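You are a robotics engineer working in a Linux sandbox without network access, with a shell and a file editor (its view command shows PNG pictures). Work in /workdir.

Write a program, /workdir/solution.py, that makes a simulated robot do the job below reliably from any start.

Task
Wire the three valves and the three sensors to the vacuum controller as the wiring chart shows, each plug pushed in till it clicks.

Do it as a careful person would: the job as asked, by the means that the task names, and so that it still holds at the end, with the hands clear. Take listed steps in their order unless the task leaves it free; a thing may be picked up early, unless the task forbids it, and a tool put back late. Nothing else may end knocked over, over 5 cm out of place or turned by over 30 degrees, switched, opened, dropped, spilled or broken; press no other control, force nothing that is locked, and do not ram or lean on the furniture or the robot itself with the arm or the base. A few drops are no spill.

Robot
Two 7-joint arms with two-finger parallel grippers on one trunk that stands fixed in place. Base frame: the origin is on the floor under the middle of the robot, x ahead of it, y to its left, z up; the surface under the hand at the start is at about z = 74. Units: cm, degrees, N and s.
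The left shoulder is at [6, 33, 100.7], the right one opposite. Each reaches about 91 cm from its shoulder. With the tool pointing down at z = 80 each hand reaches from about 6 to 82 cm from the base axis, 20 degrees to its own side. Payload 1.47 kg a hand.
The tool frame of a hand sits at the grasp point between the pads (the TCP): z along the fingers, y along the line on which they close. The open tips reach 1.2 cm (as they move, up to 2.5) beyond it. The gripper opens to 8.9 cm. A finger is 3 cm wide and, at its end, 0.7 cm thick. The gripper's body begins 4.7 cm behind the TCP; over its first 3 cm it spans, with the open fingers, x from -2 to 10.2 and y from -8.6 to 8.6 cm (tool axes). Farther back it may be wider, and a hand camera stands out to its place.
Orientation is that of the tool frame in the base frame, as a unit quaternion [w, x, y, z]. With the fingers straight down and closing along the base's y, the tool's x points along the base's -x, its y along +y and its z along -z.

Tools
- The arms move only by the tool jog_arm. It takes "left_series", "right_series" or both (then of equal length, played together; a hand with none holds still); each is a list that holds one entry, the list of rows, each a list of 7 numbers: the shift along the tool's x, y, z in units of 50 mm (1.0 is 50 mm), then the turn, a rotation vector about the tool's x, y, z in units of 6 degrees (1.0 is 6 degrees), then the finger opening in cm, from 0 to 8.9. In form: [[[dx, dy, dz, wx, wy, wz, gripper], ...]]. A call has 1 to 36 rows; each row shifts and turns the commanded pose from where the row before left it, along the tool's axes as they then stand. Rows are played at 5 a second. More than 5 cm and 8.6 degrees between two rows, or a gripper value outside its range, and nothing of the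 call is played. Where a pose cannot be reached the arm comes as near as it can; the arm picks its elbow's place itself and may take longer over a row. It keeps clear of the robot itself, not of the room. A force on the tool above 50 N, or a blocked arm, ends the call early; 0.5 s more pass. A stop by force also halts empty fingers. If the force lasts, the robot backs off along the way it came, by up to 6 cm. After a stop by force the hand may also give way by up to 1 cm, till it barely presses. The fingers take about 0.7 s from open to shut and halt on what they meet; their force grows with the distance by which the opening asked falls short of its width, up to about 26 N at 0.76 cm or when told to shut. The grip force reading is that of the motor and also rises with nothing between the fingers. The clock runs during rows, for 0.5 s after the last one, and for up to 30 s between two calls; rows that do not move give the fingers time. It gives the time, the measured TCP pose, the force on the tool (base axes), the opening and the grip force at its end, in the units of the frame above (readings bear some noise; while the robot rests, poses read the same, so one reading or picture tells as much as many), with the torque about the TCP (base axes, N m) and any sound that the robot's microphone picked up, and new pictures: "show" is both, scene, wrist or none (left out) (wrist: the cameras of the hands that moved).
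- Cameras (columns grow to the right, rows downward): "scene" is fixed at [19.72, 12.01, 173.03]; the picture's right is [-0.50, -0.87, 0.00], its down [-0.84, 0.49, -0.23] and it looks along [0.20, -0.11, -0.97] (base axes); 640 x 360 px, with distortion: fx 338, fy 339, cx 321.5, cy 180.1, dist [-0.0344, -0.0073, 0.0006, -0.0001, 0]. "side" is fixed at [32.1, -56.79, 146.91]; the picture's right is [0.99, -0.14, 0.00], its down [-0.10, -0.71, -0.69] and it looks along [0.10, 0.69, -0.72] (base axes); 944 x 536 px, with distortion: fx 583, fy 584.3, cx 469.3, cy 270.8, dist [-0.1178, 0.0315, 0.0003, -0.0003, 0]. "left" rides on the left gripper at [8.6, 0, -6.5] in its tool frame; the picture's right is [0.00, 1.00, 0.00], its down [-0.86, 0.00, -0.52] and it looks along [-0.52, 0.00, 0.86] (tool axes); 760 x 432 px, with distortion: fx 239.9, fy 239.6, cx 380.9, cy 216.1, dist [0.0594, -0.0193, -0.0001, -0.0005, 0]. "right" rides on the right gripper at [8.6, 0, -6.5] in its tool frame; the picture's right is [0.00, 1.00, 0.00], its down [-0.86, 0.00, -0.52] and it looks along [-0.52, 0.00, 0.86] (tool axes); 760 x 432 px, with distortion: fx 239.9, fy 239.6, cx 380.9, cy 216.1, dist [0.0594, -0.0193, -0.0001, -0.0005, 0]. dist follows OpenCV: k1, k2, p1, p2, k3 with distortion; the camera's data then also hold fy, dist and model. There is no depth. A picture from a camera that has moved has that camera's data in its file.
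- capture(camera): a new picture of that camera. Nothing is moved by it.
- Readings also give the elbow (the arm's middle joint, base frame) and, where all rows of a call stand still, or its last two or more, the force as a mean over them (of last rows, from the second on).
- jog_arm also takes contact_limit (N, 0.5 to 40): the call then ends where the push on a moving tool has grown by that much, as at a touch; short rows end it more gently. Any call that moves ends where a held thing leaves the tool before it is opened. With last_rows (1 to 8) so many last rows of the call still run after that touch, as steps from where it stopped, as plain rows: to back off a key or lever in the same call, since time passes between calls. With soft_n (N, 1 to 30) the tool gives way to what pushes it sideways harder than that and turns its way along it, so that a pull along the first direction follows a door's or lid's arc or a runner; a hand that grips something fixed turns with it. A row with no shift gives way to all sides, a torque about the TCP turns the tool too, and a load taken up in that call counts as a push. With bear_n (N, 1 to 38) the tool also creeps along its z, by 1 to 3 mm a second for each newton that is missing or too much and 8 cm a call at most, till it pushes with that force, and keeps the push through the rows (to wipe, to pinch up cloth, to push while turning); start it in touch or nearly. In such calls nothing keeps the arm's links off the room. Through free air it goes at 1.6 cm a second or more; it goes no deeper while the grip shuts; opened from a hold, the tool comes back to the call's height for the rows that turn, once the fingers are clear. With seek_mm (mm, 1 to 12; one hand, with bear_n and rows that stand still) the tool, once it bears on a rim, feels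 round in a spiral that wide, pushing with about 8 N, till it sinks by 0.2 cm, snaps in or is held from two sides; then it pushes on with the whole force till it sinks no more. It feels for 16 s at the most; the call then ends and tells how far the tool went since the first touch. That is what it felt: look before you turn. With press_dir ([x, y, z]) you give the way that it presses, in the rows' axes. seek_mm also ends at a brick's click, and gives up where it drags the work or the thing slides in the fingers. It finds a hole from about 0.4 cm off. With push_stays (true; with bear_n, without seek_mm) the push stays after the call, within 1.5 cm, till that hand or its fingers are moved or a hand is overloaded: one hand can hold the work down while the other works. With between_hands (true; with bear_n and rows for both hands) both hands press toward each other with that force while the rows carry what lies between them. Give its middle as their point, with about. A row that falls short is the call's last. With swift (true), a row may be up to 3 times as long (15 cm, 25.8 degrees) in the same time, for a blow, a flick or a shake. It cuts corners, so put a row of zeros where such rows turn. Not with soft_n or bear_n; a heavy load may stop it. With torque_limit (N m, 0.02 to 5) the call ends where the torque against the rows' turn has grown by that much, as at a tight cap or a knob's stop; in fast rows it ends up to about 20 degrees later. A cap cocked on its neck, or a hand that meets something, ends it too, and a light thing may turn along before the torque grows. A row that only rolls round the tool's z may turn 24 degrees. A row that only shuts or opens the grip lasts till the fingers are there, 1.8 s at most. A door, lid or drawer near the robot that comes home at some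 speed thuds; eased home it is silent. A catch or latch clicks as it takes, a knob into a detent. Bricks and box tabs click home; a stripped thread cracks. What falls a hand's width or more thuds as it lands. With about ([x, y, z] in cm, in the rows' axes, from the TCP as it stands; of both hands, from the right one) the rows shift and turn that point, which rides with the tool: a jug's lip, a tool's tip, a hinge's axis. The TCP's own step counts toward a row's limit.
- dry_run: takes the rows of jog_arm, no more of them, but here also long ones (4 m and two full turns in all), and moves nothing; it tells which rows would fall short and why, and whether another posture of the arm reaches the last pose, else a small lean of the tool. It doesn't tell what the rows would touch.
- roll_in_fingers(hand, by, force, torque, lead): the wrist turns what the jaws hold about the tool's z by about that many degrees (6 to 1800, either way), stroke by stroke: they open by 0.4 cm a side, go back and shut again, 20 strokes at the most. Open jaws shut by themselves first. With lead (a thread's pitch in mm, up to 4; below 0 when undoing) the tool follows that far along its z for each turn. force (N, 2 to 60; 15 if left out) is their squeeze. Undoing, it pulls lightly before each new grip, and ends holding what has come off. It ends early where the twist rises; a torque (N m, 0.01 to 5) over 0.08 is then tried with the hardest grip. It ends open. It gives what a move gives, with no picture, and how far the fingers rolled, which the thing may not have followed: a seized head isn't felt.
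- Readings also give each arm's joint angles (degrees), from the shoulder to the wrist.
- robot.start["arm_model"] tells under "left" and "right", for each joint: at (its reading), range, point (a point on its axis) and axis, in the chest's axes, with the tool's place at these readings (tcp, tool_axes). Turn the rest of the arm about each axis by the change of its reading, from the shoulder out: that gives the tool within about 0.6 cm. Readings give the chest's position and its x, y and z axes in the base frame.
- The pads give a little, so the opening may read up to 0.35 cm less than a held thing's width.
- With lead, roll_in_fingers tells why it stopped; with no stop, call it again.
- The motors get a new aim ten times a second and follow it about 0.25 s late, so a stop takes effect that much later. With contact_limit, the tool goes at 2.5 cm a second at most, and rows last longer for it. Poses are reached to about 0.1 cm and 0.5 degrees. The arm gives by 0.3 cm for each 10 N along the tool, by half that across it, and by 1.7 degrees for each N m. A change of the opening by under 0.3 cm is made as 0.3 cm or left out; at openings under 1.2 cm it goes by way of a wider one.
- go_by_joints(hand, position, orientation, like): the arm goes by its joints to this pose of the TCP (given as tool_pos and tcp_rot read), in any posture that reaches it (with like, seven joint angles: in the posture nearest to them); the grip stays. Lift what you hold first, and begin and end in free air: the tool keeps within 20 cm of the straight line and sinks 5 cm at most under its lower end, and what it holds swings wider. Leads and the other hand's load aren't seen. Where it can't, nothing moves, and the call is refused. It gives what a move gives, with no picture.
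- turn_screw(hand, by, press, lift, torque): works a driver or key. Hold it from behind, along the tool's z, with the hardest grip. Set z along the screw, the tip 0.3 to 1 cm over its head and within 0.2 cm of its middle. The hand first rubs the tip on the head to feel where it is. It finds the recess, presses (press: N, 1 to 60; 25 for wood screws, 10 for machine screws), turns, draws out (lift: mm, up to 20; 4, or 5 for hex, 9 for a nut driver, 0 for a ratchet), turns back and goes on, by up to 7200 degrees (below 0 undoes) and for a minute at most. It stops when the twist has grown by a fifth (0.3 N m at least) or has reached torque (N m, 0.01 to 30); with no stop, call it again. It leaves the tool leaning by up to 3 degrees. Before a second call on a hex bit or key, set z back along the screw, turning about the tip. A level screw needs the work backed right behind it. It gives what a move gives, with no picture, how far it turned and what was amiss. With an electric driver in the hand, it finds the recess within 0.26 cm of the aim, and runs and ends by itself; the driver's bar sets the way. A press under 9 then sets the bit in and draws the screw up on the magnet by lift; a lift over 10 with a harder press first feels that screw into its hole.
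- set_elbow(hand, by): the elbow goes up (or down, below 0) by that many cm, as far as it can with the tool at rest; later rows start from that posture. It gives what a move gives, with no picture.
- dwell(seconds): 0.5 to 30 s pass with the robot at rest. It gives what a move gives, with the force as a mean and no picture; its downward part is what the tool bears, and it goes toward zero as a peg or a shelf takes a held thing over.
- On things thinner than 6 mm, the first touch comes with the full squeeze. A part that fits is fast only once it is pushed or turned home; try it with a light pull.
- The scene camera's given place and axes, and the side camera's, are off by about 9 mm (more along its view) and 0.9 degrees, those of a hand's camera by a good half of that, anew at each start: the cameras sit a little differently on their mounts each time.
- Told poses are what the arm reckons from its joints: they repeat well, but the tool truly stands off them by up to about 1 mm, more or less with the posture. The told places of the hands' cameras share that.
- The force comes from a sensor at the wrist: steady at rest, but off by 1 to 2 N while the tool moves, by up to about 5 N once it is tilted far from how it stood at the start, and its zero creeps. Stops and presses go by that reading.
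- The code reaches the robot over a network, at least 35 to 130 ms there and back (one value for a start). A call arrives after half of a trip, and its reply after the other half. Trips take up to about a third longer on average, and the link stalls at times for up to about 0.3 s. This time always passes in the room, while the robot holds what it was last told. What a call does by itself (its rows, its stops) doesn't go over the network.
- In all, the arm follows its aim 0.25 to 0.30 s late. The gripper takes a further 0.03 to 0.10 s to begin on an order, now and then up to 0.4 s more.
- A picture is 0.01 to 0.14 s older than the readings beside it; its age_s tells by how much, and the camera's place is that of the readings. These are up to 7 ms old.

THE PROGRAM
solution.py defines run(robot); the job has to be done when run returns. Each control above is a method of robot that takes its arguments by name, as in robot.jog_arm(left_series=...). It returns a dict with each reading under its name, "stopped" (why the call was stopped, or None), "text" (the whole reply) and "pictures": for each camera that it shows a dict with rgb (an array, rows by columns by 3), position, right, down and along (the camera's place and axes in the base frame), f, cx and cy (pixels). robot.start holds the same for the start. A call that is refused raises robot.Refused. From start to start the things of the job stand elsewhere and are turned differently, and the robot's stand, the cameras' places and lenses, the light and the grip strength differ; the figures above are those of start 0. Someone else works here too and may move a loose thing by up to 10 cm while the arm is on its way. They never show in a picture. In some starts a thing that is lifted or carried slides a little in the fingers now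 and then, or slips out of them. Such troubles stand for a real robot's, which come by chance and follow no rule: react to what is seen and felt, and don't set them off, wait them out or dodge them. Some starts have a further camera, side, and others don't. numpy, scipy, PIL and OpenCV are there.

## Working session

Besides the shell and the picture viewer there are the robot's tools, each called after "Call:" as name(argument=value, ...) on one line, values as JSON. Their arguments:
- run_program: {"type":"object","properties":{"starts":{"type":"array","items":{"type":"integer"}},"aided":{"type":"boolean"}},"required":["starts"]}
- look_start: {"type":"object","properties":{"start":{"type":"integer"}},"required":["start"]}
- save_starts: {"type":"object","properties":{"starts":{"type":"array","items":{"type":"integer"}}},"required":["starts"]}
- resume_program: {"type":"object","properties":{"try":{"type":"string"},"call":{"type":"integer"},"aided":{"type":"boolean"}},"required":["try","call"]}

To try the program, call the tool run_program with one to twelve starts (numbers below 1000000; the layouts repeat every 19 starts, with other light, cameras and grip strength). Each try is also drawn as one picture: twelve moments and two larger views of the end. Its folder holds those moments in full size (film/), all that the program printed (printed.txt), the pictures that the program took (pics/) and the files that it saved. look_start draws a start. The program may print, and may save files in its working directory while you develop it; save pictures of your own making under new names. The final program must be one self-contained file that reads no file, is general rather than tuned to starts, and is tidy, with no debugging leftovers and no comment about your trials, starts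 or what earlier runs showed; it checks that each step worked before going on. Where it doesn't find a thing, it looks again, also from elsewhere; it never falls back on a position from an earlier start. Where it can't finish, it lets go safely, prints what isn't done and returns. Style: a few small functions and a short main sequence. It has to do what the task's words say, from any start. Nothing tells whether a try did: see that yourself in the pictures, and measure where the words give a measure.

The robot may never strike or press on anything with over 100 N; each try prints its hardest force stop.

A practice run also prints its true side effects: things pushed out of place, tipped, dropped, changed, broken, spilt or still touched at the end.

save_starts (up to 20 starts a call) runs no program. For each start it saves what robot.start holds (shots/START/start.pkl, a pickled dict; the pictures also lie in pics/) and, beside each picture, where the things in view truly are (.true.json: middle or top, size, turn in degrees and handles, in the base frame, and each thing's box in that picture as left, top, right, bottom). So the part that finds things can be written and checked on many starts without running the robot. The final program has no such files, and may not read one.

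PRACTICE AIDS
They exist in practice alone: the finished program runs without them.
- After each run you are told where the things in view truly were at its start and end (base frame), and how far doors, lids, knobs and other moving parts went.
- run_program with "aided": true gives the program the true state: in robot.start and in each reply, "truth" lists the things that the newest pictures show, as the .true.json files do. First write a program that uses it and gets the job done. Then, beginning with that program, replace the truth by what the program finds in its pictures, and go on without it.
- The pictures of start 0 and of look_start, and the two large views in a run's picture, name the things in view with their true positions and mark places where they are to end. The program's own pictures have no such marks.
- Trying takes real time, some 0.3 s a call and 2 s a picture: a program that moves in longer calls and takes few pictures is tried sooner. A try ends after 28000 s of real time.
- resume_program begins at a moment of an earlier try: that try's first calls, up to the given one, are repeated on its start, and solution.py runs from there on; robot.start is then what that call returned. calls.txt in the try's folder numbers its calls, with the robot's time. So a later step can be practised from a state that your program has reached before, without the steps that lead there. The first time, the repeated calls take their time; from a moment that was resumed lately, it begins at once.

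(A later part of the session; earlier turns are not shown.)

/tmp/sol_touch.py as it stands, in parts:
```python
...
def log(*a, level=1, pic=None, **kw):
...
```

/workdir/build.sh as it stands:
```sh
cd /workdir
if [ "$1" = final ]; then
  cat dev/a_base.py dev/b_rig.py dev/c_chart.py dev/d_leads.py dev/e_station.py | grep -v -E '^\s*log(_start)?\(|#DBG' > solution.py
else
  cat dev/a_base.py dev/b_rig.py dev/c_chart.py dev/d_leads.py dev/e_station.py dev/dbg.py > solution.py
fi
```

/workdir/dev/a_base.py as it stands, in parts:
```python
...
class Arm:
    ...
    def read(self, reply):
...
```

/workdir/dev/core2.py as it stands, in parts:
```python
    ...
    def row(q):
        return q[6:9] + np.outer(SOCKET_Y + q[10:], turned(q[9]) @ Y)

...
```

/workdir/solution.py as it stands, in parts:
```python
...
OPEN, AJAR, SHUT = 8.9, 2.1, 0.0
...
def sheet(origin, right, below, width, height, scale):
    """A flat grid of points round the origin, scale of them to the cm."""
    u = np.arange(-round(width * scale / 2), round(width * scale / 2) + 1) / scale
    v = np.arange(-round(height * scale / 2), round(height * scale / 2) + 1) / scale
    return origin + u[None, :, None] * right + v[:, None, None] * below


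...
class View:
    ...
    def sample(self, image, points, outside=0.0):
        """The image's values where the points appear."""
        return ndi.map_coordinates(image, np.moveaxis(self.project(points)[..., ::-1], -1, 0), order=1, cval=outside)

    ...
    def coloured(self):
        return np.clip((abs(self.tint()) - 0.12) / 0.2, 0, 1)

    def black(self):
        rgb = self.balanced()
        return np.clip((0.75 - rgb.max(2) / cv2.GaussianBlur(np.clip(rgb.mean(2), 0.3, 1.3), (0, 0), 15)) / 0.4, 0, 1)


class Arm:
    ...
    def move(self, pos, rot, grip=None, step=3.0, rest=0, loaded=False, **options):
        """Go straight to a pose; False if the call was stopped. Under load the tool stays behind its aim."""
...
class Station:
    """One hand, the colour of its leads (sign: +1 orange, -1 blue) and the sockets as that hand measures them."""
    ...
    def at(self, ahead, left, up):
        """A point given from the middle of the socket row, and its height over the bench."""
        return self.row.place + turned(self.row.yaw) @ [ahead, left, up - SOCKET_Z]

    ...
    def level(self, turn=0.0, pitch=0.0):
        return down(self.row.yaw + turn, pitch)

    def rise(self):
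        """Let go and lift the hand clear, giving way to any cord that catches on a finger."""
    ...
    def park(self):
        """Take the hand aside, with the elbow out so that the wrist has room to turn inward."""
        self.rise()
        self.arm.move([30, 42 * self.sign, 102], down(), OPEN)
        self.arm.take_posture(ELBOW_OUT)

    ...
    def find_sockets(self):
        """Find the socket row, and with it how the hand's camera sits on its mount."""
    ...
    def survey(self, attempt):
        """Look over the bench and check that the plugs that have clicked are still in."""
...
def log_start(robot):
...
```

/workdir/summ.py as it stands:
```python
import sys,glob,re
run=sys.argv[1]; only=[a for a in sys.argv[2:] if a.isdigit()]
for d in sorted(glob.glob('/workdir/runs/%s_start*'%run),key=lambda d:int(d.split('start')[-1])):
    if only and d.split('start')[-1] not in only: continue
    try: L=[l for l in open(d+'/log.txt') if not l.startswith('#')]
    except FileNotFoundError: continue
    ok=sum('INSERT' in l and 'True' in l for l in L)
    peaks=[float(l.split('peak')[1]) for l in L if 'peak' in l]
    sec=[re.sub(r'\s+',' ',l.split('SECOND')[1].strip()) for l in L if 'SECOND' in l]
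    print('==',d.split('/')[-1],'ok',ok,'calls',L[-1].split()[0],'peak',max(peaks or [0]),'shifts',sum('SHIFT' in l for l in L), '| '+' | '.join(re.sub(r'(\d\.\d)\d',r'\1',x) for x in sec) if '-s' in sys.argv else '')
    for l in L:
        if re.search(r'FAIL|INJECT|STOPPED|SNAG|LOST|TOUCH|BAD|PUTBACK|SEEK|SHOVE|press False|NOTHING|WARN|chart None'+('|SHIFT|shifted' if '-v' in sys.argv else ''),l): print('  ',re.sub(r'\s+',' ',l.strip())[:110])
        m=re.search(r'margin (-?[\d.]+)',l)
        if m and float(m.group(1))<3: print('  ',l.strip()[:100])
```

```bash
cd /workdir; python3 summ.py 030; grep -h -E ' (bench|cal) ' runs/030_start*/log.txt | cut -c1-150;  grep -v '^#' runs/030_start41/log.txt | grep -E 'pinch|width|inhand|press|SEEK|INJECT|INSERT|hover|SHIFT|survey' | cut -c1-170 | head -120
```

```text
== 030_start31 ok 12 calls 625 peak 20.7 shifts 9 
   119 INJECT DROP [-10.91 10.58 6.39] 0.00
   119 carried [-6.5 4.87 4.35] [0. 0.2 0.1] 0.00 CARRY STOPPED
   119 PUTBACK 0.00
   150 BADHOLD
   151 PUTBACK 1.29
   171 RISE SNAG 11.52 [ 2.2 0.8 -1.2]
   241 INJECT DROP [-4.48 20.43 3.66] 0.00
   241 carried [-0.05 -0.07 1.67] [-0.2 0.6 0.6] 0.00 CARRY STOPPED
   241 PUTBACK 0.00
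   288 INJECT DROP [-4.4 20.49 5.53] 0.00
   288 carried [ 0.03 -0.01 3.53] [-0.3 0.6 0.3] 0.00 CARRY STOPPED
   288 PUTBACK 0.00
   319 INJECT DROP [-6. 19.67 6.37] 0.00
   319 carried [-1.57 -0.83 4.36] [-0.1 0.3 0.7] 0.00 CARRY STOPPED
   319 PUTBACK 0.00
   459 INJECT SHORT
   462 SEEK [-0.51 0.26 0.15] [-2.7 4.7 -7.4] [-3.56 0.68 0.07] False
   574 INJECT DROP [ -4.78 -25.19 4.24] 0.00
   574 carried [-0.05 0.01 2.23] [0.6 0.6 0.4] 0.00 CARRY STOPPED
   574 PUTBACK 0.00
== 030_start41 ok 9 calls 686 peak 20.1 shifts 18 
   21 bench 74.23 [-5.25 6.75 -3.55] 0.30 WARN
   41 INJECT OFF 0.30
   106 INJECT OFF 0.45
   202 INJECT DROP [-10.69 14.34 6.43] 0.00
   202 carried [-6.29 8.66 4.44] [-0.6 -0.2 -0.1] 0.00 CARRY STOPPED
   202 PUTBACK 0.00
   248 BADHOLD
   249 PUTBACK 1.29
   264 pinch [-0.02 -0.03 0.29] TOUCH
   318 press False [-0.87 0.09 -0.04] [-20.1 2.3 1.1] peak 20.10
   321 SEEK [-0.71 0.25 0.25] [-1. 0. -0.8] [-0. 6.08 -2.91] False
   325 press False [-0.84 0.1 -0. ] [-19.5 1.2 1. ] peak 19.50
   328 PUTBACK 1.23
   335 plugs 2 3 (([-10.93 5.25] 0) ([-10.82 0.7 ] 0)) WARN
   337 [043_hover] hover NOTHING
   339 plugs 2 3 (([-10.88 5.3 ] 0) ([-10.81 0.76] 0)) WARN
   341 [045_hover] hover NOTHING
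   343 plugs 2 3 (([-10.86 0.73] 1) ([-10.9 5.27] 1)) WARN
   359 plugs 2 3 (([-10.77 5.28] 0) ([-10.72 0.71] 0)) WARN
   361 [049_hover] hover NOTHING
   363 plugs 2 3 (([-10.78 5.24] -1) ([-10.74 0.66] 0)) WARN
   365 [051_hover] hover NOTHING
   367 plugs 2 3 (([-10.86 0.71] 0) ([-10.93 5.26] 1)) WARN
   372 pinch [0.08 0.01 2.41] TOUCH
   376 plugs 2 3 (([-10.92 0.71] 1) ([-10.99 5.27] 0)) WARN
   378 [055_hover] hover NOTHING
   383 FAIL 3 of their 6 plugs are not in
   472 INJECT DROP [-4.76 -1.95 2.69] 0.00
   472 carried [ 0.04 -0.05 0.67] [0.2 0.4 0.1] 0.00 CARRY STOPPED
   472 PUTBACK 0.00
   504 INJECT DROP [-4.84 -1.88 6.45] 0.00
   504 carried [-0.04 0.02 4.4 ] [0.2 0.2 0.1] 0.00 CARRY STOPPED
   504 PUTBACK 0.00
   521 RISE SNAG 10.58 [ 1.6 0.4 -2.6]
   523 RISE SNAG 11.08 [ 5.3 1. -4.8]
   534 pinch [0.09 0.03 0.34] TOUCH
   617 INJECT SHORT
   620 SEEK [-0.5 -0.02 0.16] [-0.7 0.3 0.4] [-0.34 1.95 0.24] False
== 030_start50 ok 12 calls 548 peak 34.2 shifts 7 
   38 INJECT OFF -0.45
   44 press False [-1.46 -0.04 -0.04] [-18.4 0.9 2.5] peak 18.40
   47 SEEK [-0.78 0.01 0.6 ] [-0.9 0.2 0. ] [ 0.12 2.18 -0.59] False
   138 INJECT DROP [-4.38 15.79 3.03] 0.00
   138 carried [-0.01 -0.01 1. ] [0.5 0.5 0.6] 0.00 CARRY STOPPED
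   138 PUTBACK 0.00
   155 RISE SNAG 9.07 [ 1.1 0.5 -2.7]
   200 INJECT DROP [-4.47 9.54 6.46] 0.00
   200 carried [-0.09 0.05 4.46] [0.8 0.2 0.7] 0.00 CARRY STOPPED
   200 PUTBACK 0.00
   308 press False [ 0.64 -0.02 0.09] [-34.2 0.2 -2.4] peak 34.20
   313 SHOVE 0.62 [-0.5 0.8 1.1]
== 030_start60 ok 12 calls 691 peak 38.8 shifts 11 
   43 INJECT SHORT
   46 SEEK [-0.54 0.12 0.21] [-1.1 0.7 0.6] [-1.49 3.32 -1.5 ] False
   107 INJECT OFF -0.30
   113 press False [-1.36 -0. 0.04] [-22. 1.4 0.4] peak 22.00
   116 SEEK [-0.82 -0.04 0.2 ] [-0.6 -0.3 0.5] [ 0.46 1.26 -0.24] False
   138 RISE SNAG 6.82 [ 2.8 -0.2 -1.7]
   164 pinch [0.01 0.05 0.34] TOUCH
   171 INJECT SHORT
   174 SEEK [-0.41 -0.02 0.75] [0.3 0.3 0.5] [ 3.55 -0.57 -0.01] False
   184 press False [ 0.16 -0.07 0.79] [-38.8 2.1 0.3] peak 38.80
   187 PUTBACK 0.00
   191 plugs 2 3 (([-12.51 5.03] 0) ([-12.01 0.14] -2)) WARN
   207 plugs 2 3 (([-12.53 5.02] 0) ([-12. 0.11] 0)) WARN
   213 pinch [-0.01 0.06 3.23] TOUCH
   217 plugs 2 3 (([-12.55 4.99] 2) ([-12.03 0.06] -3)) WARN
   222 pinch [-0.15 -0.07 2.65] TOUCH
   222 BADGRASP
   226 plugs 2 3 (([-12.6 5.03] 0) ([-11.99 0.13] -1)) WARN
   263 press False [-0.8 0.02 0.05] [-19.5 1.7 0.3] peak 19.50
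   266 SEEK [-0.6 -0.14 -0.07] [-11.4 1.4 1.9] [ 4.13 2.41 -0.01] False
   314 INJECT DROP [-6.85 1.81 6.49] 0.00
   314 carried [-2.45 -0.09 4.44] [-0.3 0.2 0.6] 0.00 CARRY STOPPED
   314 PUTBACK 0.00
   344 INJECT OFF -0.30
   352 press False [-1.36 -0.1 -0.28] [-19.5 1.6 -2. ] peak 19.50
   355 SEEK [-0.75 0.1 0.08] [-0.9 0. 1.7] [ 2.06 1.6 -1.96] False
   400 INJECT DROP [-11.59 -12.48 4.27] 0.00
   400 LIFT STOPPED 7.82 [-0.2 -0.4 0.1] 0.00
   400 PUTBACK 0.00
   457 INJECT DROP [-11.04 -18.8 1.24] 0.00
   457 LIFT STOPPED 4.79 [-0.1 -0.4 0.1] 0.00
   457 PUTBACK 0.00
   489 INJECT DROP [ -4.75 -15.85 4.21] 0.00
   489 carried [ 0.04 -0.04 2.23] [-0.1 -0.5 0. ] 0.00 CARRY STOPPED
   489 PUTBACK 0.00
   581 INJECT SHORT
   584 SEEK [-0.67 -0.04 0.21] [-0.9 0.2 -0.4] [0.34 2.18 0.28] False
   605 INJECT DROP [ -5.33 -11.85 6.5 ] 0.00
   605 carried [-0.54 -2.34 4.55] [-0.3 -0.7 0. ] 0.00 CARRY STOPPED
   605 PUTBACK 0.00
   21 bench 73.98 [-7.5  25.   -3.55] 0.00 
   22 cal [-0.03 -0.17  0.26  0.13 -0.36  0.27 53.19  1.09 77.53  0.08] (12 7 5 6 7) 0.13 0.10
  383 bench 73.95 [ -7.5  -24.25  -3.55] 0.00 
  384 cal [ 0.06 -0.19 -0.5  -0.51  0.11  0.46 53.11  0.95 77.5   0.16] (6 4 5 4 5) 0.16 0.11
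   21 bench 74.23 [-5.25  6.75 -3.55] 0.30 WARN
   22 cal [-0.36  0.35  0.41 -0.34  0.54 -0.35 58.21  0.87 77.78  0.04] (12 7 6 6 7) 0.36 0.21
  398 bench 73.97 [ -6.   -20.75  -3.55] 0.11 
  399 cal [ 0.15  0.14  0.7   0.03  0.05 -0.29 58.16  1.07 77.52 -0.01] (8 6 6 5 5) 0.14 0.10
   21 bench 73.99 [-7.5  25.   -3.55] 0.00 
   22 cal [ 0.15  0.6   0.52 -0.01  0.26 -0.31 53.22  1.06 77.54 -0.1 ] (12 6 5 5 6) 0.15 0.10
  341 bench 74.02 [ -7.5  -24.25  -3.55] 0.00 
  342 cal [ 0.52 -0.33 -0.58  0.86 -0.38  0.15 53.08  1.12 77.57  0.16] (6 5 5 4 5) 0.19 0.15
   21 bench 74.05 [-5.    6.25 -3.55] 0.44 
   22 cal [-0.44 -0.03  0.61 -0.46 -0.63  0.15 58.26  1.01 77.6   0.01] (12 7 5 6 7) 0.20 0.11
  384 bench 74.01 [ -5.75 -21.25  -3.55] 0.15 
  385 cal [-0.03 -0.46  0.29 -0.17 -0.88  0.02 58.21  1.   77.56  0.06] (6 4 5 4 6) 0.16 0.08
   26 [002_survey] survey 0 () [] 
   28 [003_hover] hover [-7.42 22.36] -28 crowding [0.  0.3 0.3] pin 0.00 TRUE [-0.34  0.02 -0.28] dyaw 0 tilt 90
   37   pinch [0.01 0.03 0.05] 
   38   width 1.29 [-0.5 -0.1  0. ]
   41 INJECT OFF 0.30
   42 [004_hand] inhand -1.28 1.72 3.00 1.23 TRUE [-0.65 -0.02  2.21] yaw 90.0 tilt 90
   50   press True [-0.3   0.1  -0.12] [-17.5   2.6   1.1] peak 14.60
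   53 INSERT 3 True time 104.00
   55 [005_survey] survey 0 (3) [0.98] 
   57 [006_hover] hover [-5.32 24.18] 44 crowding [29.98 30.28  3.17] pin 0.00 TRUE [-0.02  0.1  -0.18] dyaw -0 tilt 90
   57   SHIFT grip [-1.6  0.   0. ] move [-3.47  2.79] spin 20 lift 0.60 cost 0.12
   62   pinch [-0.06 -0.04 -0.03] 
   63   width 1.23 [-0.1 -0.1  0. ]
   70 [007_survey] survey 1 (3) [0.99] 
   72 [008_hover] hover [-9.06 26.89] 64 crowding [0.  0.3 0.3] pin 0.00 TRUE [ 0.02  0.07 -0.28] dyaw 1 tilt 90
   77   pinch [-0.01  0.07 -0.01] 
   78   width 1.23 [-0.3 -0.2 -0.3]
   82 [009_hand] inhand -1.32 1.74 3.06 1.23 TRUE [-0.83  0.06  2.17] yaw 90.0 tilt 90
   90   press True [-0.47  0.07 -0.  ] [-11.   -0.4  -0.6] peak 9.60
   93 INSERT 1 True time 187.40
   95 [010_survey] survey 0 (1 3) [1.   0.98] 
   97 [011_hover] hover [-8.1  16.82] 21 crowding [0.  0.3 0.3] pin 0.00 TRUE [-0.1   0.06 -0.18] dyaw 1 tilt 90
  102   pinch [-0.01 -0.07  0.02] 
  103   width 1.29 [-0.2 -0.1  0.1]
  106 INJECT OFF 0.45
  107 [012_hand] inhand -0.88 2.32 3.20 1.29 TRUE [-0.84  0.15  2.22] yaw 90.0 tilt 90
  116   press True [0.62 0.17 0.34] [-1.5 -0.1  0.5] peak 17.20
  119 INSERT 0 True time 234.20
  121 [013_survey] survey 0 (0 1 3) [1.   1.   0.98] 
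  123 [014_hover] hover [-2.33 11.82] -7 crowding [103.8  105.18 102.07] pin 0.05 TRUE [-0.09  0.   -0.28] dyaw -0 tilt 90
  123   SHIFT grip [-3.55  0.02 -0.35] move [-11.43  -2.86] spin 0 lift 0.60 cost 1.57
  128   pinch [0.04 0.05 0.04] 
  129   width 0.00 [-0.9  0.2  2.5]
  133 [015_survey] survey 1 (0 1 3) [0.87 1.   0.99] 
  135 [016_hover] hover [-2.31 11.22] -9 crowding [154.85 173.12 152.11] pin 23.63 TRUE [ 0.01 -0.09 -0.28] dyaw -4 tilt 90
  135   SHIFT grip [-3.4   0.22 -0.35] move [-11.43  -1.43] spin 0 lift 0.60 cost 2.35
  140   pinch [-0.06  0.02  0.03] 
  141   width 0.00 [-1.  -0.4  2.6]
  145 [017_survey] survey 2 (0 1 3) [1.   1.   0.99] 
  147 [018_hover] hover [-2.43 10.52] -19 crowding [214.72 216.61 189.35] pin 57.55 TRUE [ 0.13 -0.04 -0.28] dyaw -0 tilt 90
  147   SHIFT grip [-11.09  -0.09  -0.35] move [-8.57 -1.43] spin 0 lift 0.60 cost 2.02
  153   pinch [-0.04  0.02 -0.04] 
  154   width 0.28 [-0.3 -0.2  0. ]
  161 [019_survey] survey 3 (0 1 3) [0.99 1.   0.94] 
  163 [020_hover] hover [-2.44 10.61] -19 crowding [206.06 206.51 185.93] pin 56.03 TRUE [ 0.15 -0.03 -0.28] dyaw -0 tilt 90
  163   SHIFT grip [-8.49 -0.17 -0.35] move [-5.71 -2.86] spin 0 lift 0.60 cost 4.64
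  168   pinch [ 0.02 -0.01 -0.03] 
  169   width 0.00 [-0.4 -0.3  0.1]
  173 [021_survey] survey 4 (0 1 3) [1.   1.   0.96] 
  175 [022_hover] hover [-2.69 10.64] -35 crowding [162.73 198.38 121.45] pin 65.46 TRUE [ 0.21  0.01 -0.18] dyaw -1 tilt 90
  175   SHIFT grip [-6.03 -0.05 -0.35] move [-5.71  1.43] spin 0 lift 0.60 cost 2.76
  181   pinch [ 0.07  0.02 -0.02] 
  182   width 0.21 [-0.6 -0.3  0.5]
  189 [023_survey] survey 5 (0 1 3) [0.99 1.   0.97] 
  191 [024_hover] hover [-7.79 12.4 ] -36 crowding [1.65 3.3  1.01] pin 7.15 TRUE [-0.04  0.01 -0.18] dyaw -1 tilt 88
  196   pinch [-0.   -0.09 -0.01] 
  197   width 1.29 [-0.5 -0.2  0.1]
  202 INJECT DROP [-10.69  14.34   6.43] 0.00
  206 [025_survey] survey 6 (0 1 3) [1.   1.   0.97] 
  208 [026_hover] hover [-8.75 13.1 ] -49 crowding [0.   0.65 0.3 ] pin 11.57 TRUE [-0.07 -0.03 -0.08] dyaw -1 tilt 85
  208   SHIFT grip [-9.26 -0.11 -0.35] move [-13.1   -7.03] spin 49 lift 0.60 cost 0.86
  213   pinch [-0.01 -0.09  0.01] 
  214   width 0.32 [-0.5 -0.1  0.1]
  221 [027_survey] survey 7 (0 1 3) [0.92 1.   0.97] 
  223 [028_hover] hover [-13.71  15.05] -49 crowding [13.67 11.6  13.99] pin 10.91 TRUE [-0.13 -0.02 -0.18] dyaw 1 tilt 89
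  223   SHIFT grip [-6.82 -0.44 -0.35] move [-9.19 -3.91] spin 49 lift 0.60 cost 0.86
  228   pinch [ 0.03 -0.03 -0.02] 
  229   width 0.28 [-0.6 -0.1  0.1]
  236 [029_survey] survey 8 (0 1 3) [1.   0.99 0.94] 
  238 [030_hover] hover [-15.07  20.5 ] 83 crowding [4.05 1.87 6.1 ] pin 0.00 TRUE [ 0.03  0.05 -0.18] dyaw 0 tilt 90
  243   pinch [-0.03 -0.01  0.05] 
  244   width 1.23 [-0.4 -0.2  0.2]
  248 [031_hand] inhand -1.58 1.34 2.92 1.29 TRUE [-0.57  0.07  2.19] yaw 90.0 tilt 90
  256 [032_survey] survey 9 (0 1 3) [0.98 1.   0.95] 
  258 [033_hover] hover [-15.01  20.39] 84 crowding [4.85 2.64 6.56] pin 2.08 TRUE [ 0.04  0.11 -0.28] dyaw -1 tilt 89
  258   SHIFT grip [-5.64  1.9  -0.35] move [-5.71  5.71] spin 0 lift 0.60 cost 0.78
  264   pinch [-0.02 -0.03  0.29] TOUCH
  265   width 0.00 [-0.5 -0.6  0.4]
  269 [034_survey] survey 10 (0 1 3) [1.   1.   0.96] 
  271 [035_hover] hover [-14.83  20.36] 81 crowding [5.96 4.69 6.46] pin 0.00 TRUE [ 0.06  0.09 -0.18] dyaw 0 tilt 90
  271   SHIFT grip [-3.67  3.09 -0.35] move [-4.29  8.57] spin 0 lift 0.60 cost 1.26
  276   pinch [-0.04 -0.04  0.02] 
  277   width 0.07 [-0.1 -0.7  0.7]
  281 [036_survey] survey 11 (0 1 3) [1.   1.   0.97] 
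  283 [037_hover] hover [-14.27  20.52] 83 crowding [6.13 5.18 6.53] pin 0.00 TRUE [-0.    0.14 -0.18] dyaw 1 tilt 88
  283   SHIFT grip [ 1.2 -0.   0. ] move [-4.5  -3.36] spin -107 lift 0.60 cost 1.05
  289   pinch [0.01 0.02 0.07] 
  290   width 1.29 [-0.7 -0.5  0.3]
  297 [038_survey] survey 12 (0 1 3) [1.   1.   0.97] 
  299 [039_hover] hover [-19.21  19.26] -17 crowding [0.  0.3 0.3] pin 0.00 TRUE [-0.12  0.05 -0.28] dyaw -0 tilt 89
  304   pinch [ 0.01 -0.1  -0.07] 
  305   width 1.23 [-0.6 -0.1  0.1]
  309 [040_hand] inhand -1.24 1.72 2.96 1.23 TRUE [-0.87  0.03  1.99] yaw 90.0 tilt 89
  318   press False [-0.87  0.09 -0.04] [-20.1   2.3   1.1] peak 20.10
  321   SEEK [-0.71  0.25  0.25] [-1.   0.  -0.8] [-0.    6.08 -2.91] False
  325   press False [-0.84  0.1  -0.  ] [-19.5   1.2   1. ] peak 19.50
  327 [041_hand] inhand -1.24 1.60 2.84 1.23 TRUE [-0.84  0.05  2.  ] yaw 91.0 tilt 87
  335 [042_survey] survey 13 (0 1 3) [0.96 1.   0.98] 
  337 [043_hover] hover NOTHING
  339 [044_survey] survey 14 (0 1 3) [1.   1.   0.98] 
  341 [045_hover] hover NOTHING
  343 [046_survey] survey 15 (0 1 3) [0.99 1.   0.98] 
  345 hover HIDDEN
  345 [047_hover] hover [-5.12  9.86] -15 crowding [ 0.97 26.2   1.22] pin 34.36
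  345   SHIFT grip [-9.26  0.56 -0.35] move [-11.43   0.  ] spin 0 lift 0.60 cost 1.86
  351   pinch [0.04 0.04 0.01] 
  352   width 0.32 [-0.1 -0.4  0.5]
  359 [048_survey] survey 16 (0 1 3) [1.   1.   0.96] 
  361 [049_hover] hover NOTHING
  363 [050_survey] survey 17 (0 1 3) [1.   1.   0.97] 
  365 [051_hover] hover NOTHING
  367 [052_survey] survey 18 (0 1 3) [1.   1.   0.97] 
  369 hover HIDDEN
  369 [053_hover] hover [1.4  8.74] -10 crowding [226.73 214.45 247.07] pin 0.00
  369   SHIFT grip [-8.09  0.   -0.35] move [-9.06  0.68] spin -102 lift 0.60 cost 3.96
  372   pinch [0.08 0.01 2.41] TOUCH
  376 [054_survey] survey 19 (0 1 3) [0.88 1.   0.98] 
  378 [055_hover] hover NOTHING
  380 [056_survey] survey 20 (0 1 3) [1.   1.   0.99] 
  403 [058_survey] survey 0 () [] 
```

```bash
cd /workdir; cat > t_press.py <<'E'
import glob,re,numpy as np
np.set_printoptions(precision=2,suppress=True,linewidth=220)
num=lambda s:[float(x) for x in re.findall(r'-?\d+\.?\d*(?:e-?\d+)?',s)]
rows=[]; zs=[]; cords={}
for d in sorted(glob.glob('runs/02[1-7]_start*')+glob.glob('runs/03*_start*')):
    try: L=open(d+'/log.txt').read().split('\n')
    except: continue
    hand=-1; P=[]; inj=''; reach=true=None; shift=None
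    for l in L:
        if ' cal ' in l: hand+=1; zs.append((num(l.split('cal')[1])[8]-77.55,d,hand))
        if 'INJECT OFF' in l or 'INJECT SHORT' in l or 'SEEK' in l or 'SHOVE' in l: inj+=l.split()[2 if 'INJECT' in l else 1][:5]+' '
        if 'inhand' in l:
            v=num(l.split('inhand')[1]); reach=(v[0]+v[1])/2+.25; true=-v[4] if 'TRUE' in l else np.nan
        if 'hover' in l: inj=''; shift=None
        if 'SHIFT grip' in l: shift=num(l.split('grip')[1])[0]
        if re.search(r'\d\s+width',l) and shift is not None and shift<-2.7: cords.setdefault(d[5:],[]).append(num(l.split('width')[1])[0])
        if re.match(r'#\s*\d+\s+p ',l): v=num(l.split(' p ')[1]); P.append((-v[0],-v[3]))
        if re.search(r'\d\s+press ',l):
            P=np.array(P).reshape(-1,2); ok='True' in l
            k=np.nonzero(P[:,1]>3)[0]
            rows.append((d[5:],hand,ok,inj,reach,true,P[k[0],0] if len(k) else np.nan,P[P[:,1].argmax(),0] if len(P) else np.nan,P[:,1].max() if len(P) else 0,P[-1,0] if len(P) else np.nan)); P=[]
print('row z',np.sort([z[0] for z in zs]))
for h in (0,1):
    R=np.array([r[4:] for r in rows if r[1]==h and r[2] and not r[3]],float)
    print('hand',h,len(R)); 
    for n,c in (('reach-true',R[:,0]-R[:,1]),('gap at first 3N',R[:,2]),('gap at peak',R[:,3]),('peak',R[:,4]),('gap at end',R[:,5])): print('   ',n,np.nanpercentile(c,[0,5,25,50,75,95,100]))
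for r in rows:
    if not r[2] or r[3]: print(r[:4],np.array(r[4:],float))
for k,v in cords.items(): print(k,v)
E
python3 t_press.py
```

```text
row z [-0.2  -0.1  -0.1  -0.09 -0.09 -0.08 -0.08 -0.08 -0.08 -0.07 -0.07 -0.06 -0.06 -0.06 -0.05 -0.05 -0.05 -0.04 -0.04 -0.04 -0.04 -0.04 -0.03 -0.03 -0.03 -0.03 -0.03 -0.03 -0.03 -0.03 -0.02 -0.02 -0.02 -0.02 -0.02 -0.02
 -0.02 -0.02 -0.01 -0.01 -0.01 -0.01  0.    0.    0.    0.    0.01  0.01  0.01  0.01  0.01  0.02  0.02  0.02  0.02  0.02  0.03  0.03  0.03  0.03  0.04  0.05  0.05  0.06  0.06  0.09  0.09  0.11  0.12  0.23  0.28  0.36
  0.5   0.54]
hand 0 149
    reach-true [-0.38 -0.04  0.08  0.14  0.2   0.3   0.37]
    gap at first 3N [0.42 0.54 0.61 0.74 0.8  0.97 1.33]
    gap at peak [-0.21 -0.07  0.06  0.33  0.41  0.53  0.61]
    peak [ 7.9   9.2  11.7  14.7  17.8  22.02 28.  ]
    gap at end [-0.33 -0.14 -0.03  0.04  0.1   0.22  0.61]
hand 1 159
    reach-true [-0.39 -0.27 -0.22 -0.18 -0.11  0.01  0.09]
    gap at first 3N [0.54 0.73 0.97 1.03 1.19 1.35 1.47]
    gap at peak [-0.09  0.05  0.3   0.42  0.48  0.56  0.61]
    peak [ 9.1   9.6  12.75 16.2  18.8  21.42 28.3 ]
    gap at end [-0.72 -0.06  0.03  0.09  0.15  0.22  0.29]
('025_start30', 1, False, '') [ 1.16  1.13  1.28  1.28 21.7   1.28]
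('025_start30', 1, True, 'SEEK ') [ 1.16  1.13  0.5   0.28 23.6  -0.21]
('025_start30', 1, False, '') [ 0.96  0.92  1.25  1.22 22.6   1.22]
('025_start30', 1, True, 'SEEK ') [ 0.96  0.92  0.56 -0.3  23.4  -0.3 ]
('027_start41', 0, False, '') [ 0.62  1.03 -0.27 -0.28 38.5  -0.28]
('027_start41', 0, True, 'SHORT SEEK ') [0.53 0.91 0.62 0.48 7.2  0.48]
('027_start41', 0, False, 'OFF ') [ 0.98  0.95  0.99  0.95 18.5   0.95]
('027_start41', 0, False, 'OFF SEEK ') [ 0.98  0.95 -0.57 -0.57  3.1  -0.57]
('027_start41', 1, True, 'SHORT SEEK ') [ 0.96   nan  0.48  0.39 12.3   0.09]
('027_start44', 0, False, 'OFF ') [ 0.52  0.93  1.44  1.43 20.6   1.43]
('027_start44', 0, True, 'OFF SEEK ') [0.52 0.93 0.91 0.61 7.5  0.61]
('027_start44', 0, False, 'SHORT SHOVE ') [ 1.14  0.85   nan  0.68  0.2  -0.58]
('027_start44', 1, False, '') [ 1.16  1.08  1.14  1.13 19.    1.13]
('027_start44', 1, False, 'SEEK ') [ 1.16  1.08  0.66  0.29 36.4  -0.61]
('027_start45', 0, True, 'OFF ') [ 1.54  1.01  0.49 -0.17 11.7  -0.42]
('027_start47', 0, True, 'OFF ') [ 1.47  0.9   0.29 -0.2  12.1  -0.41]
('027_start47', 1, False, 'OFF ') [ 0.68  1.14  1.68  1.68 22.    1.68]
('027_start47', 1, True, 'OFF SEEK ') [ 0.68  1.14  0.67  0.7  11.3   0.42]
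('027_start50', 0, False, 'OFF ') [ 0.6   0.83  1.3   1.29 20.    1.29]
('027_start50', 0, True, 'OFF SEEK ') [ 0.6   0.83  0.81  0.74 16.8   0.4 ]
('027_start50', 0, False, 'OFF ') [ 0.68  0.91  1.27  1.28 22.    1.28]
('027_start50', 0, True, 'OFF SEEK ') [0.68 0.91 0.73 0.72 9.3  0.46]
('027_start52', 0, True, 'OFF ') [ 0.77  0.8   0.81  0.53 17.4   0.21]
('027_start52', 1, False, 'OFF ') [ 0.37  1.01  1.9   1.9  19.1   1.9 ]
('027_start52', 1, True, 'OFF SEEK ') [ 0.37  1.01  1.07  0.52 11.3   0.52]
('030_start31', 1, True, 'SHORT SEEK ') [ 0.96  1.29  0.51  0.46 16.2   0.16]
('030_start41', 0, True, 'OFF ') [ 0.47  0.65  1.21  0.3  17.5   0.3 ]
('030_start41', 0, True, 'OFF ') [ 0.97  0.84  0.89  0.32 17.2  -0.62]
('030_start41', 0, False, '') [ 0.49  0.87  1.17  0.87 20.1   0.87]
('030_start41', 0, False, 'SEEK ') [ 0.49  0.87  0.88  0.84 19.5   0.84]
('030_start41', 1, True, 'SHORT SEEK ') [ 1.11  1.2   0.52  0.36 18.5  -0.05]
('030_start50', 0, False, 'OFF ') [ 0.36  0.72  1.47  1.46 18.4   1.46]
('030_start50', 0, True, 'OFF SEEK ') [0.36 0.72 0.83 0.78 9.4  0.48]
('030_start50', 0, False, '') [ 1.35  0.86  0.44 -0.4  34.4  -0.64]
('030_start50', 0, True, 'SHOVE ') [ 3.92  0.05  1.21  1.08 15.2   0.71]
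('030_start60', 0, True, 'SHORT SEEK ') [ 0.71  0.79  0.62  0.63 15.4   0.28]
('030_start60', 0, False, 'OFF ') [ 0.61  0.84  1.37  1.36 22.    1.36]
('030_start60', 0, True, 'OFF SEEK ') [0.61 0.84 0.84 0.43 9.7  0.43]
('030_start60', 0, False, 'SHORT SEEK ') [ 0.43  0.48 -0.15 -0.16 38.8  -0.16]
('030_start60', 0, False, '') [ 0.7   0.87  1.08  0.8  19.5   0.8 ]
('030_start60', 0, True, 'SEEK ') [ 0.7   0.87  0.63  0.3  22.5   0.3 ]
('030_start60', 0, False, 'OFF ') [ 0.34  0.81  1.51  1.36 19.5   1.36]
('030_start60', 0, True, 'OFF SEEK ') [ 0.34  0.81  0.81  0.8  11.8   0.47]
('030_start60', 1, True, 'SHORT SEEK ') [ 0.74  1.05  0.69  0.25 11.3   0.25]
021_start0 [0.29, 0.32, 0.29, 0.32, 0.32, 0.32, 0.29]
021_start11 [0.33]
021_start12 [0.32, 0.32, 0.32]
021_start14 [0.34]
021_start18 [0.32, 0.32, 0.36, 0.36, 0.32]
024_start18 [0.24, 0.43, 0.41, 0.48]
025_start19 [0.31]
025_start20 [0.31, 0.31, 0.31]
025_start22 [0.6, 0.29, 0.75]
025_start23 [0.32]
025_start30 [0.51, 0.32, 0.32, 0.32, 0.61]
025_start32 [0.31]
025_start34 [0.76, 0.32, 0.32]
025_start37 [0.2]
027_start41 [0.0, 1.29, 1.15, 0.0, 0.0, 0.1, 0.0, 0.32, 0.49, 0.38, 0.0, 0.38]
027_start45 [0.33, 0.36, 0.33, 0.33]
027_start50 [0.27, 0.66, 0.31, 0.27, 1.29, 1.29, 0.66]
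027_start52 [1.28, 0.36, 1.28, 0.32, 1.28, 1.28, 1.28, 1.24]
030_start31 [0.27, 0.27, 0.27, 0.3]
030_start41 [0.0, 0.0, 0.28, 0.0, 0.21, 0.32, 0.28, 0.0, 0.07, 0.32, 1.33, 0.77, 0.28]
030_start50 [0.31, 1.29, 1.29, 1.25, 0.35, 0.27]
030_start60 [0.65, 0.68, 0.29, 0.32, 1.23]
```

```bash
cd /workdir; sh build.sh; cat >> solution.py <<'E'

def run(robot):
    log_start(robot)
    S = Station(robot, "left", 1), Station(robot, "right", -1)
    for s in S: s.park()
    s = S[0]
    s.find_sockets(); a = s.arm
    view = s.survey(0)
    for ahead, left in ((-6, 5), (-6, 17), (-6, 28), (-15, 8), (-15, 22), (-22, 20), (-22, 34)):
        spots = sheet(s.at(ahead, left, 0), X, Y, 9, 12, 4)
        g = ndi.gaussian_filter(view.sample(np.maximum(view.coloured(), view.black()), spots), 6, mode="constant", cval=0.3)
        spot = spots.reshape(-1, 3)[g.argmin()]
        out = []
        a.move(spot + 14 * Z, s.level(), SHUT)
        for grip, step, yaw in ((SHUT, 0.1, 0), (AJAR, 0.1, 0), (AJAR, 0.2, 0), (SHUT, 0.1, 50)):
            a.move(spot + 3.6 * Z, s.level(yaw), grip, step=1, rest=3)
            z = a.force
            a.move(spot + 1.5 * Z, s.level(yaw), step=step, contact_limit=4)
            out += [a.pos[2], (a.force - z)[2]]
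        r = robot.dwell(seconds=0.5)
        log('touch', (spot - s.row.place)[:2], 100 * g.min(), np.array(out), r['left_joint angles'])
        s.rise()
    s.park()
E
```

```text
(no output)
```

Call:
run_program(starts=[41,22], aided=true)

```text
start 41: the program ran to its end; ended at 292 s after 111 calls; force stops 0; side effects: none; picture: runs/031_start41/film.png
truly, at the start (base frame, cm): orange lead middle [38.0, 3.6, 74.3]; orange plug middle [47.2, 6.1, 74.6], turned 91.0 degrees; orange plug middle [47.3, 1.5, 74.6], turned 91.0 degrees; orange lead middle [42.3, 12.2, 74.3]; orange plug middle [50.0, 17.7, 74.6], turned 112.0 degrees; orange plug middle [51.7, 13.4, 74.6], turned 112.0 degrees; orange lead middle [43.4, 29.7, 74.3]; orange plug middle [52.6, 27.4, 74.6], turned 62.0 degrees; orange plug middle [50.5, 23.4, 74.6], turned 62.0 degrees; blue lead middle [40.5, -6.7, 74.3]; blue plug middle [49.2, -2.3, 74.6], turned 103.0 degrees; blue plug middle [50.3, -6.8, 74.6], turned 103.0 degrees; blue lead middle [38.3, -14.0, 74.3]; blue plug middle [47.6, -11.4, 74.6], turned 92.0 degrees; blue plug middle [47.8, -16.0, 74.6], turned 92.0 degrees; blue lead middle [42.5, -28.3, 74.3]
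truly, at the end (base frame, cm): orange lead middle [38.0, 3.6, 74.3]; orange plug middle [47.2, 6.1, 74.6], turned 91.0 degrees; orange plug middle [47.3, 1.5, 74.6], turned 91.0 degrees; orange lead middle [42.3, 12.2, 74.3]; orange plug middle [50.0, 17.7, 74.6], turned 112.0 degrees; orange plug middle [51.7, 13.4, 74.7], turned 112.0 degrees; orange lead middle [43.4, 29.7, 74.3]; orange plug middle [52.6, 27.4, 74.6], turned 62.0 degrees; orange plug middle [50.5, 23.4, 74.6], turned 62.0 degrees; blue lead middle [40.5, -6.7, 74.3]; blue plug middle [49.2, -2.3, 74.6], turned 103.0 degrees; blue plug middle [50.3, -6.8, 74.6], turned 103.0 degrees; blue lead middle [38.3, -14.0, 74.3]; blue plug middle [47.6, -11.4, 74.6], turned 92.0 degrees; blue plug middle [47.8, -16.0, 74.6], turned 92.0 degrees; blue lead middle [42.5, -28.3, 74.3]

start 22: the program ran to its end; ended at 300 s after 111 calls; force stops 0; side effects: none; picture: runs/031_start22/film.png
truly, at the start (base frame, cm): orange lead middle [38.0, 3.6, 74.3]; orange plug middle [47.2, 6.1, 74.6], turned 91.0 degrees; orange plug middle [47.3, 1.5, 74.6], turned 91.0 degrees; orange lead middle [42.3, 12.2, 74.3]; orange plug middle [50.0, 17.7, 74.6], turned 112.0 degrees; orange plug middle [51.7, 13.4, 74.6], turned 112.0 degrees; orange lead middle [43.4, 29.7, 74.3]; orange plug middle [52.6, 27.5, 74.6], turned 62.0 degrees; orange plug middle [50.5, 23.4, 74.6], turned 62.0 degrees; blue lead middle [40.5, -6.7, 74.3]; blue plug middle [49.2, -2.3, 74.6], turned 103.0 degrees; blue plug middle [50.3, -6.8, 74.6], turned 103.0 degrees; blue lead middle [38.3, -14.0, 74.3]; blue plug middle [47.6, -11.4, 74.6], turned 92.0 degrees; blue plug middle [47.8, -16.0, 74.6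], turned 92.0 degrees; blue lead middle [42.5, -28.3, 74.3]
truly, at the end (base frame, cm): orange lead middle [38.0, 3.6, 74.3]; orange plug middle [47.2, 6.1, 74.6], turned 91.0 degrees; orange plug middle [47.3, 1.5, 74.6], turned 91.0 degrees; orange lead middle [42.4, 12.2, 74.3]; orange plug middle [50.0, 17.7, 74.7], turned 111.0 degrees; orange plug middle [51.8, 13.4, 74.7], turned 112.0 degrees; orange lead middle [43.4, 29.7, 74.3]; orange plug middle [52.6, 27.5, 74.6], turned 62.0 degrees; orange plug middle [50.5, 23.4, 74.6], turned 62.0 degrees; blue lead middle [40.5, -6.7, 74.3]; blue plug middle [49.2, -2.3, 74.6], turned 103.0 degrees; blue plug middle [50.3, -6.8, 74.6], turned 103.0 degrees; blue lead middle [38.3, -14.0, 74.3]; blue plug middle [47.6, -11.4, 74.6], turned 92.0 degrees; blue plug middle [47.8, -16.0, 74.6], turned 92.0 degrees; blue lead middle [42.5, -28.3, 74.3]
```

```bash
cd /workdir; sh build.sh; grep -h -E 'touch|bench|cal ' runs/031_start41/log.txt runs/031_start22/log.txt | grep -v '^#' | cut -c1-200
```

```text
   21 bench 74.24 [-5.25  6.75 -3.55] 0.32 WARN
   22 cal [-0.34  0.39  0.42 -0.3   0.54 -0.32 58.22  0.88 77.79  0.02] (12 7 6 6 7) 0.29 0.19
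   34 touch [-5.25  6.5 ] 0.32 [76.69  0.5  76.79  0.6  76.81  0.1  76.66  0.6 ] (-120.00 -34.20 146.60 112.50 27.80 41.30 -120.40)
   46 touch [-4.01 19.  ] 3.16 [76.67  0.8  76.77  0.2  76.75  0.2  77.85 -1.4 ] (-132.90 -26.00 148.00 121.80 22.10 37.20 -130.50)
   58 touch [-5.01 31.25] 1.71 [78.46  0.1  76.81  0.9  76.82  0.6  76.66 -0.1 ] (-144.90 -24.30 146.70 127.40 23.20 34.10 -145.30)
   70 touch [-15.75  11.  ] 6.10 [76.63  0.   76.88  1.2  76.85  0.7  76.62  0.6 ] (-109.50 -17.20 141.40 138.50 21.80 29.60 -115.80)
   82 touch [-15.01  20.5 ] 0.12 [76.59  0.5  76.68  0.7  76.65 -0.1  76.56  0.3 ] (-109.60 -14.40 130.00 144.90 23.70 27.70 -129.80)
   94 touch [-22.01  19.99] 0.06 [76.45  0.4  76.55  1.1  76.55  0.3  76.5   0.5 ] (-87.40 1.60 108.50 158.50 -4.60 22.10 -104.40)
  106 touch [-22.76  34.99] 0.29 [76.44  0.4  76.53  0.7  76.51  1.2  76.43  0.1 ] (-108.30 42.00 90.80 158.50 -67.20 46.70 -88.20)
   21 bench 73.97 [-5.25  6.75 -3.55] 0.39 
   22 cal [-0.12  0.26  0.44  0.24  0.02  0.18 58.17  0.99 77.52  0.06] (12 8 6 6 7) 0.15 0.11
   34 touch [-5.26  6.49] 0.27 [76.4   0.3  76.52  0.4  76.51  0.6  76.41  0.3 ] (-119.90 -34.80 146.40 112.00 28.40 41.60 -120.20)
   46 touch [-4.02 18.99] 2.67 [76.41  0.5  76.52  0.7  76.52  0.6  77.55  1.9 ] (-134.60 -25.90 149.60 122.00 21.20 36.80 -130.00)
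   58 touch [-5.28 31.24] 1.64 [78.62  0.4  76.58  0.4  76.56  0.6  76.43  0.3 ] (-145.10 -24.30 146.60 127.80 24.10 34.00 -146.50)
   70 touch [-16.01  10.98] 6.07 [76.44  0.2  76.5   0.1  76.53  0.1  76.45  0.1 ] (-108.50 -17.30 140.80 139.00 22.70 29.30 -116.20)
   82 touch [-15.02  20.48] 0.13 [76.42  0.2  76.51  0.6  76.52  0.5  76.45  0.1 ] (-111.20 -14.20 131.50 145.10 23.70 27.20 -129.90)
   94 touch [-22.02  19.98] 0.06 [76.47 -0.2  76.51  0.2  76.53  0.   76.44  0.2 ] (-83.30 2.10 103.80 158.60 -4.90 22.10 -105.00)
  106 touch [-22.78  35.23] 0.36 [76.47  0.1  76.57  0.6  76.56  0.7  76.47  0.4 ] (-109.20 44.60 90.60 158.30 -68.90 48.70 -88.70)
```

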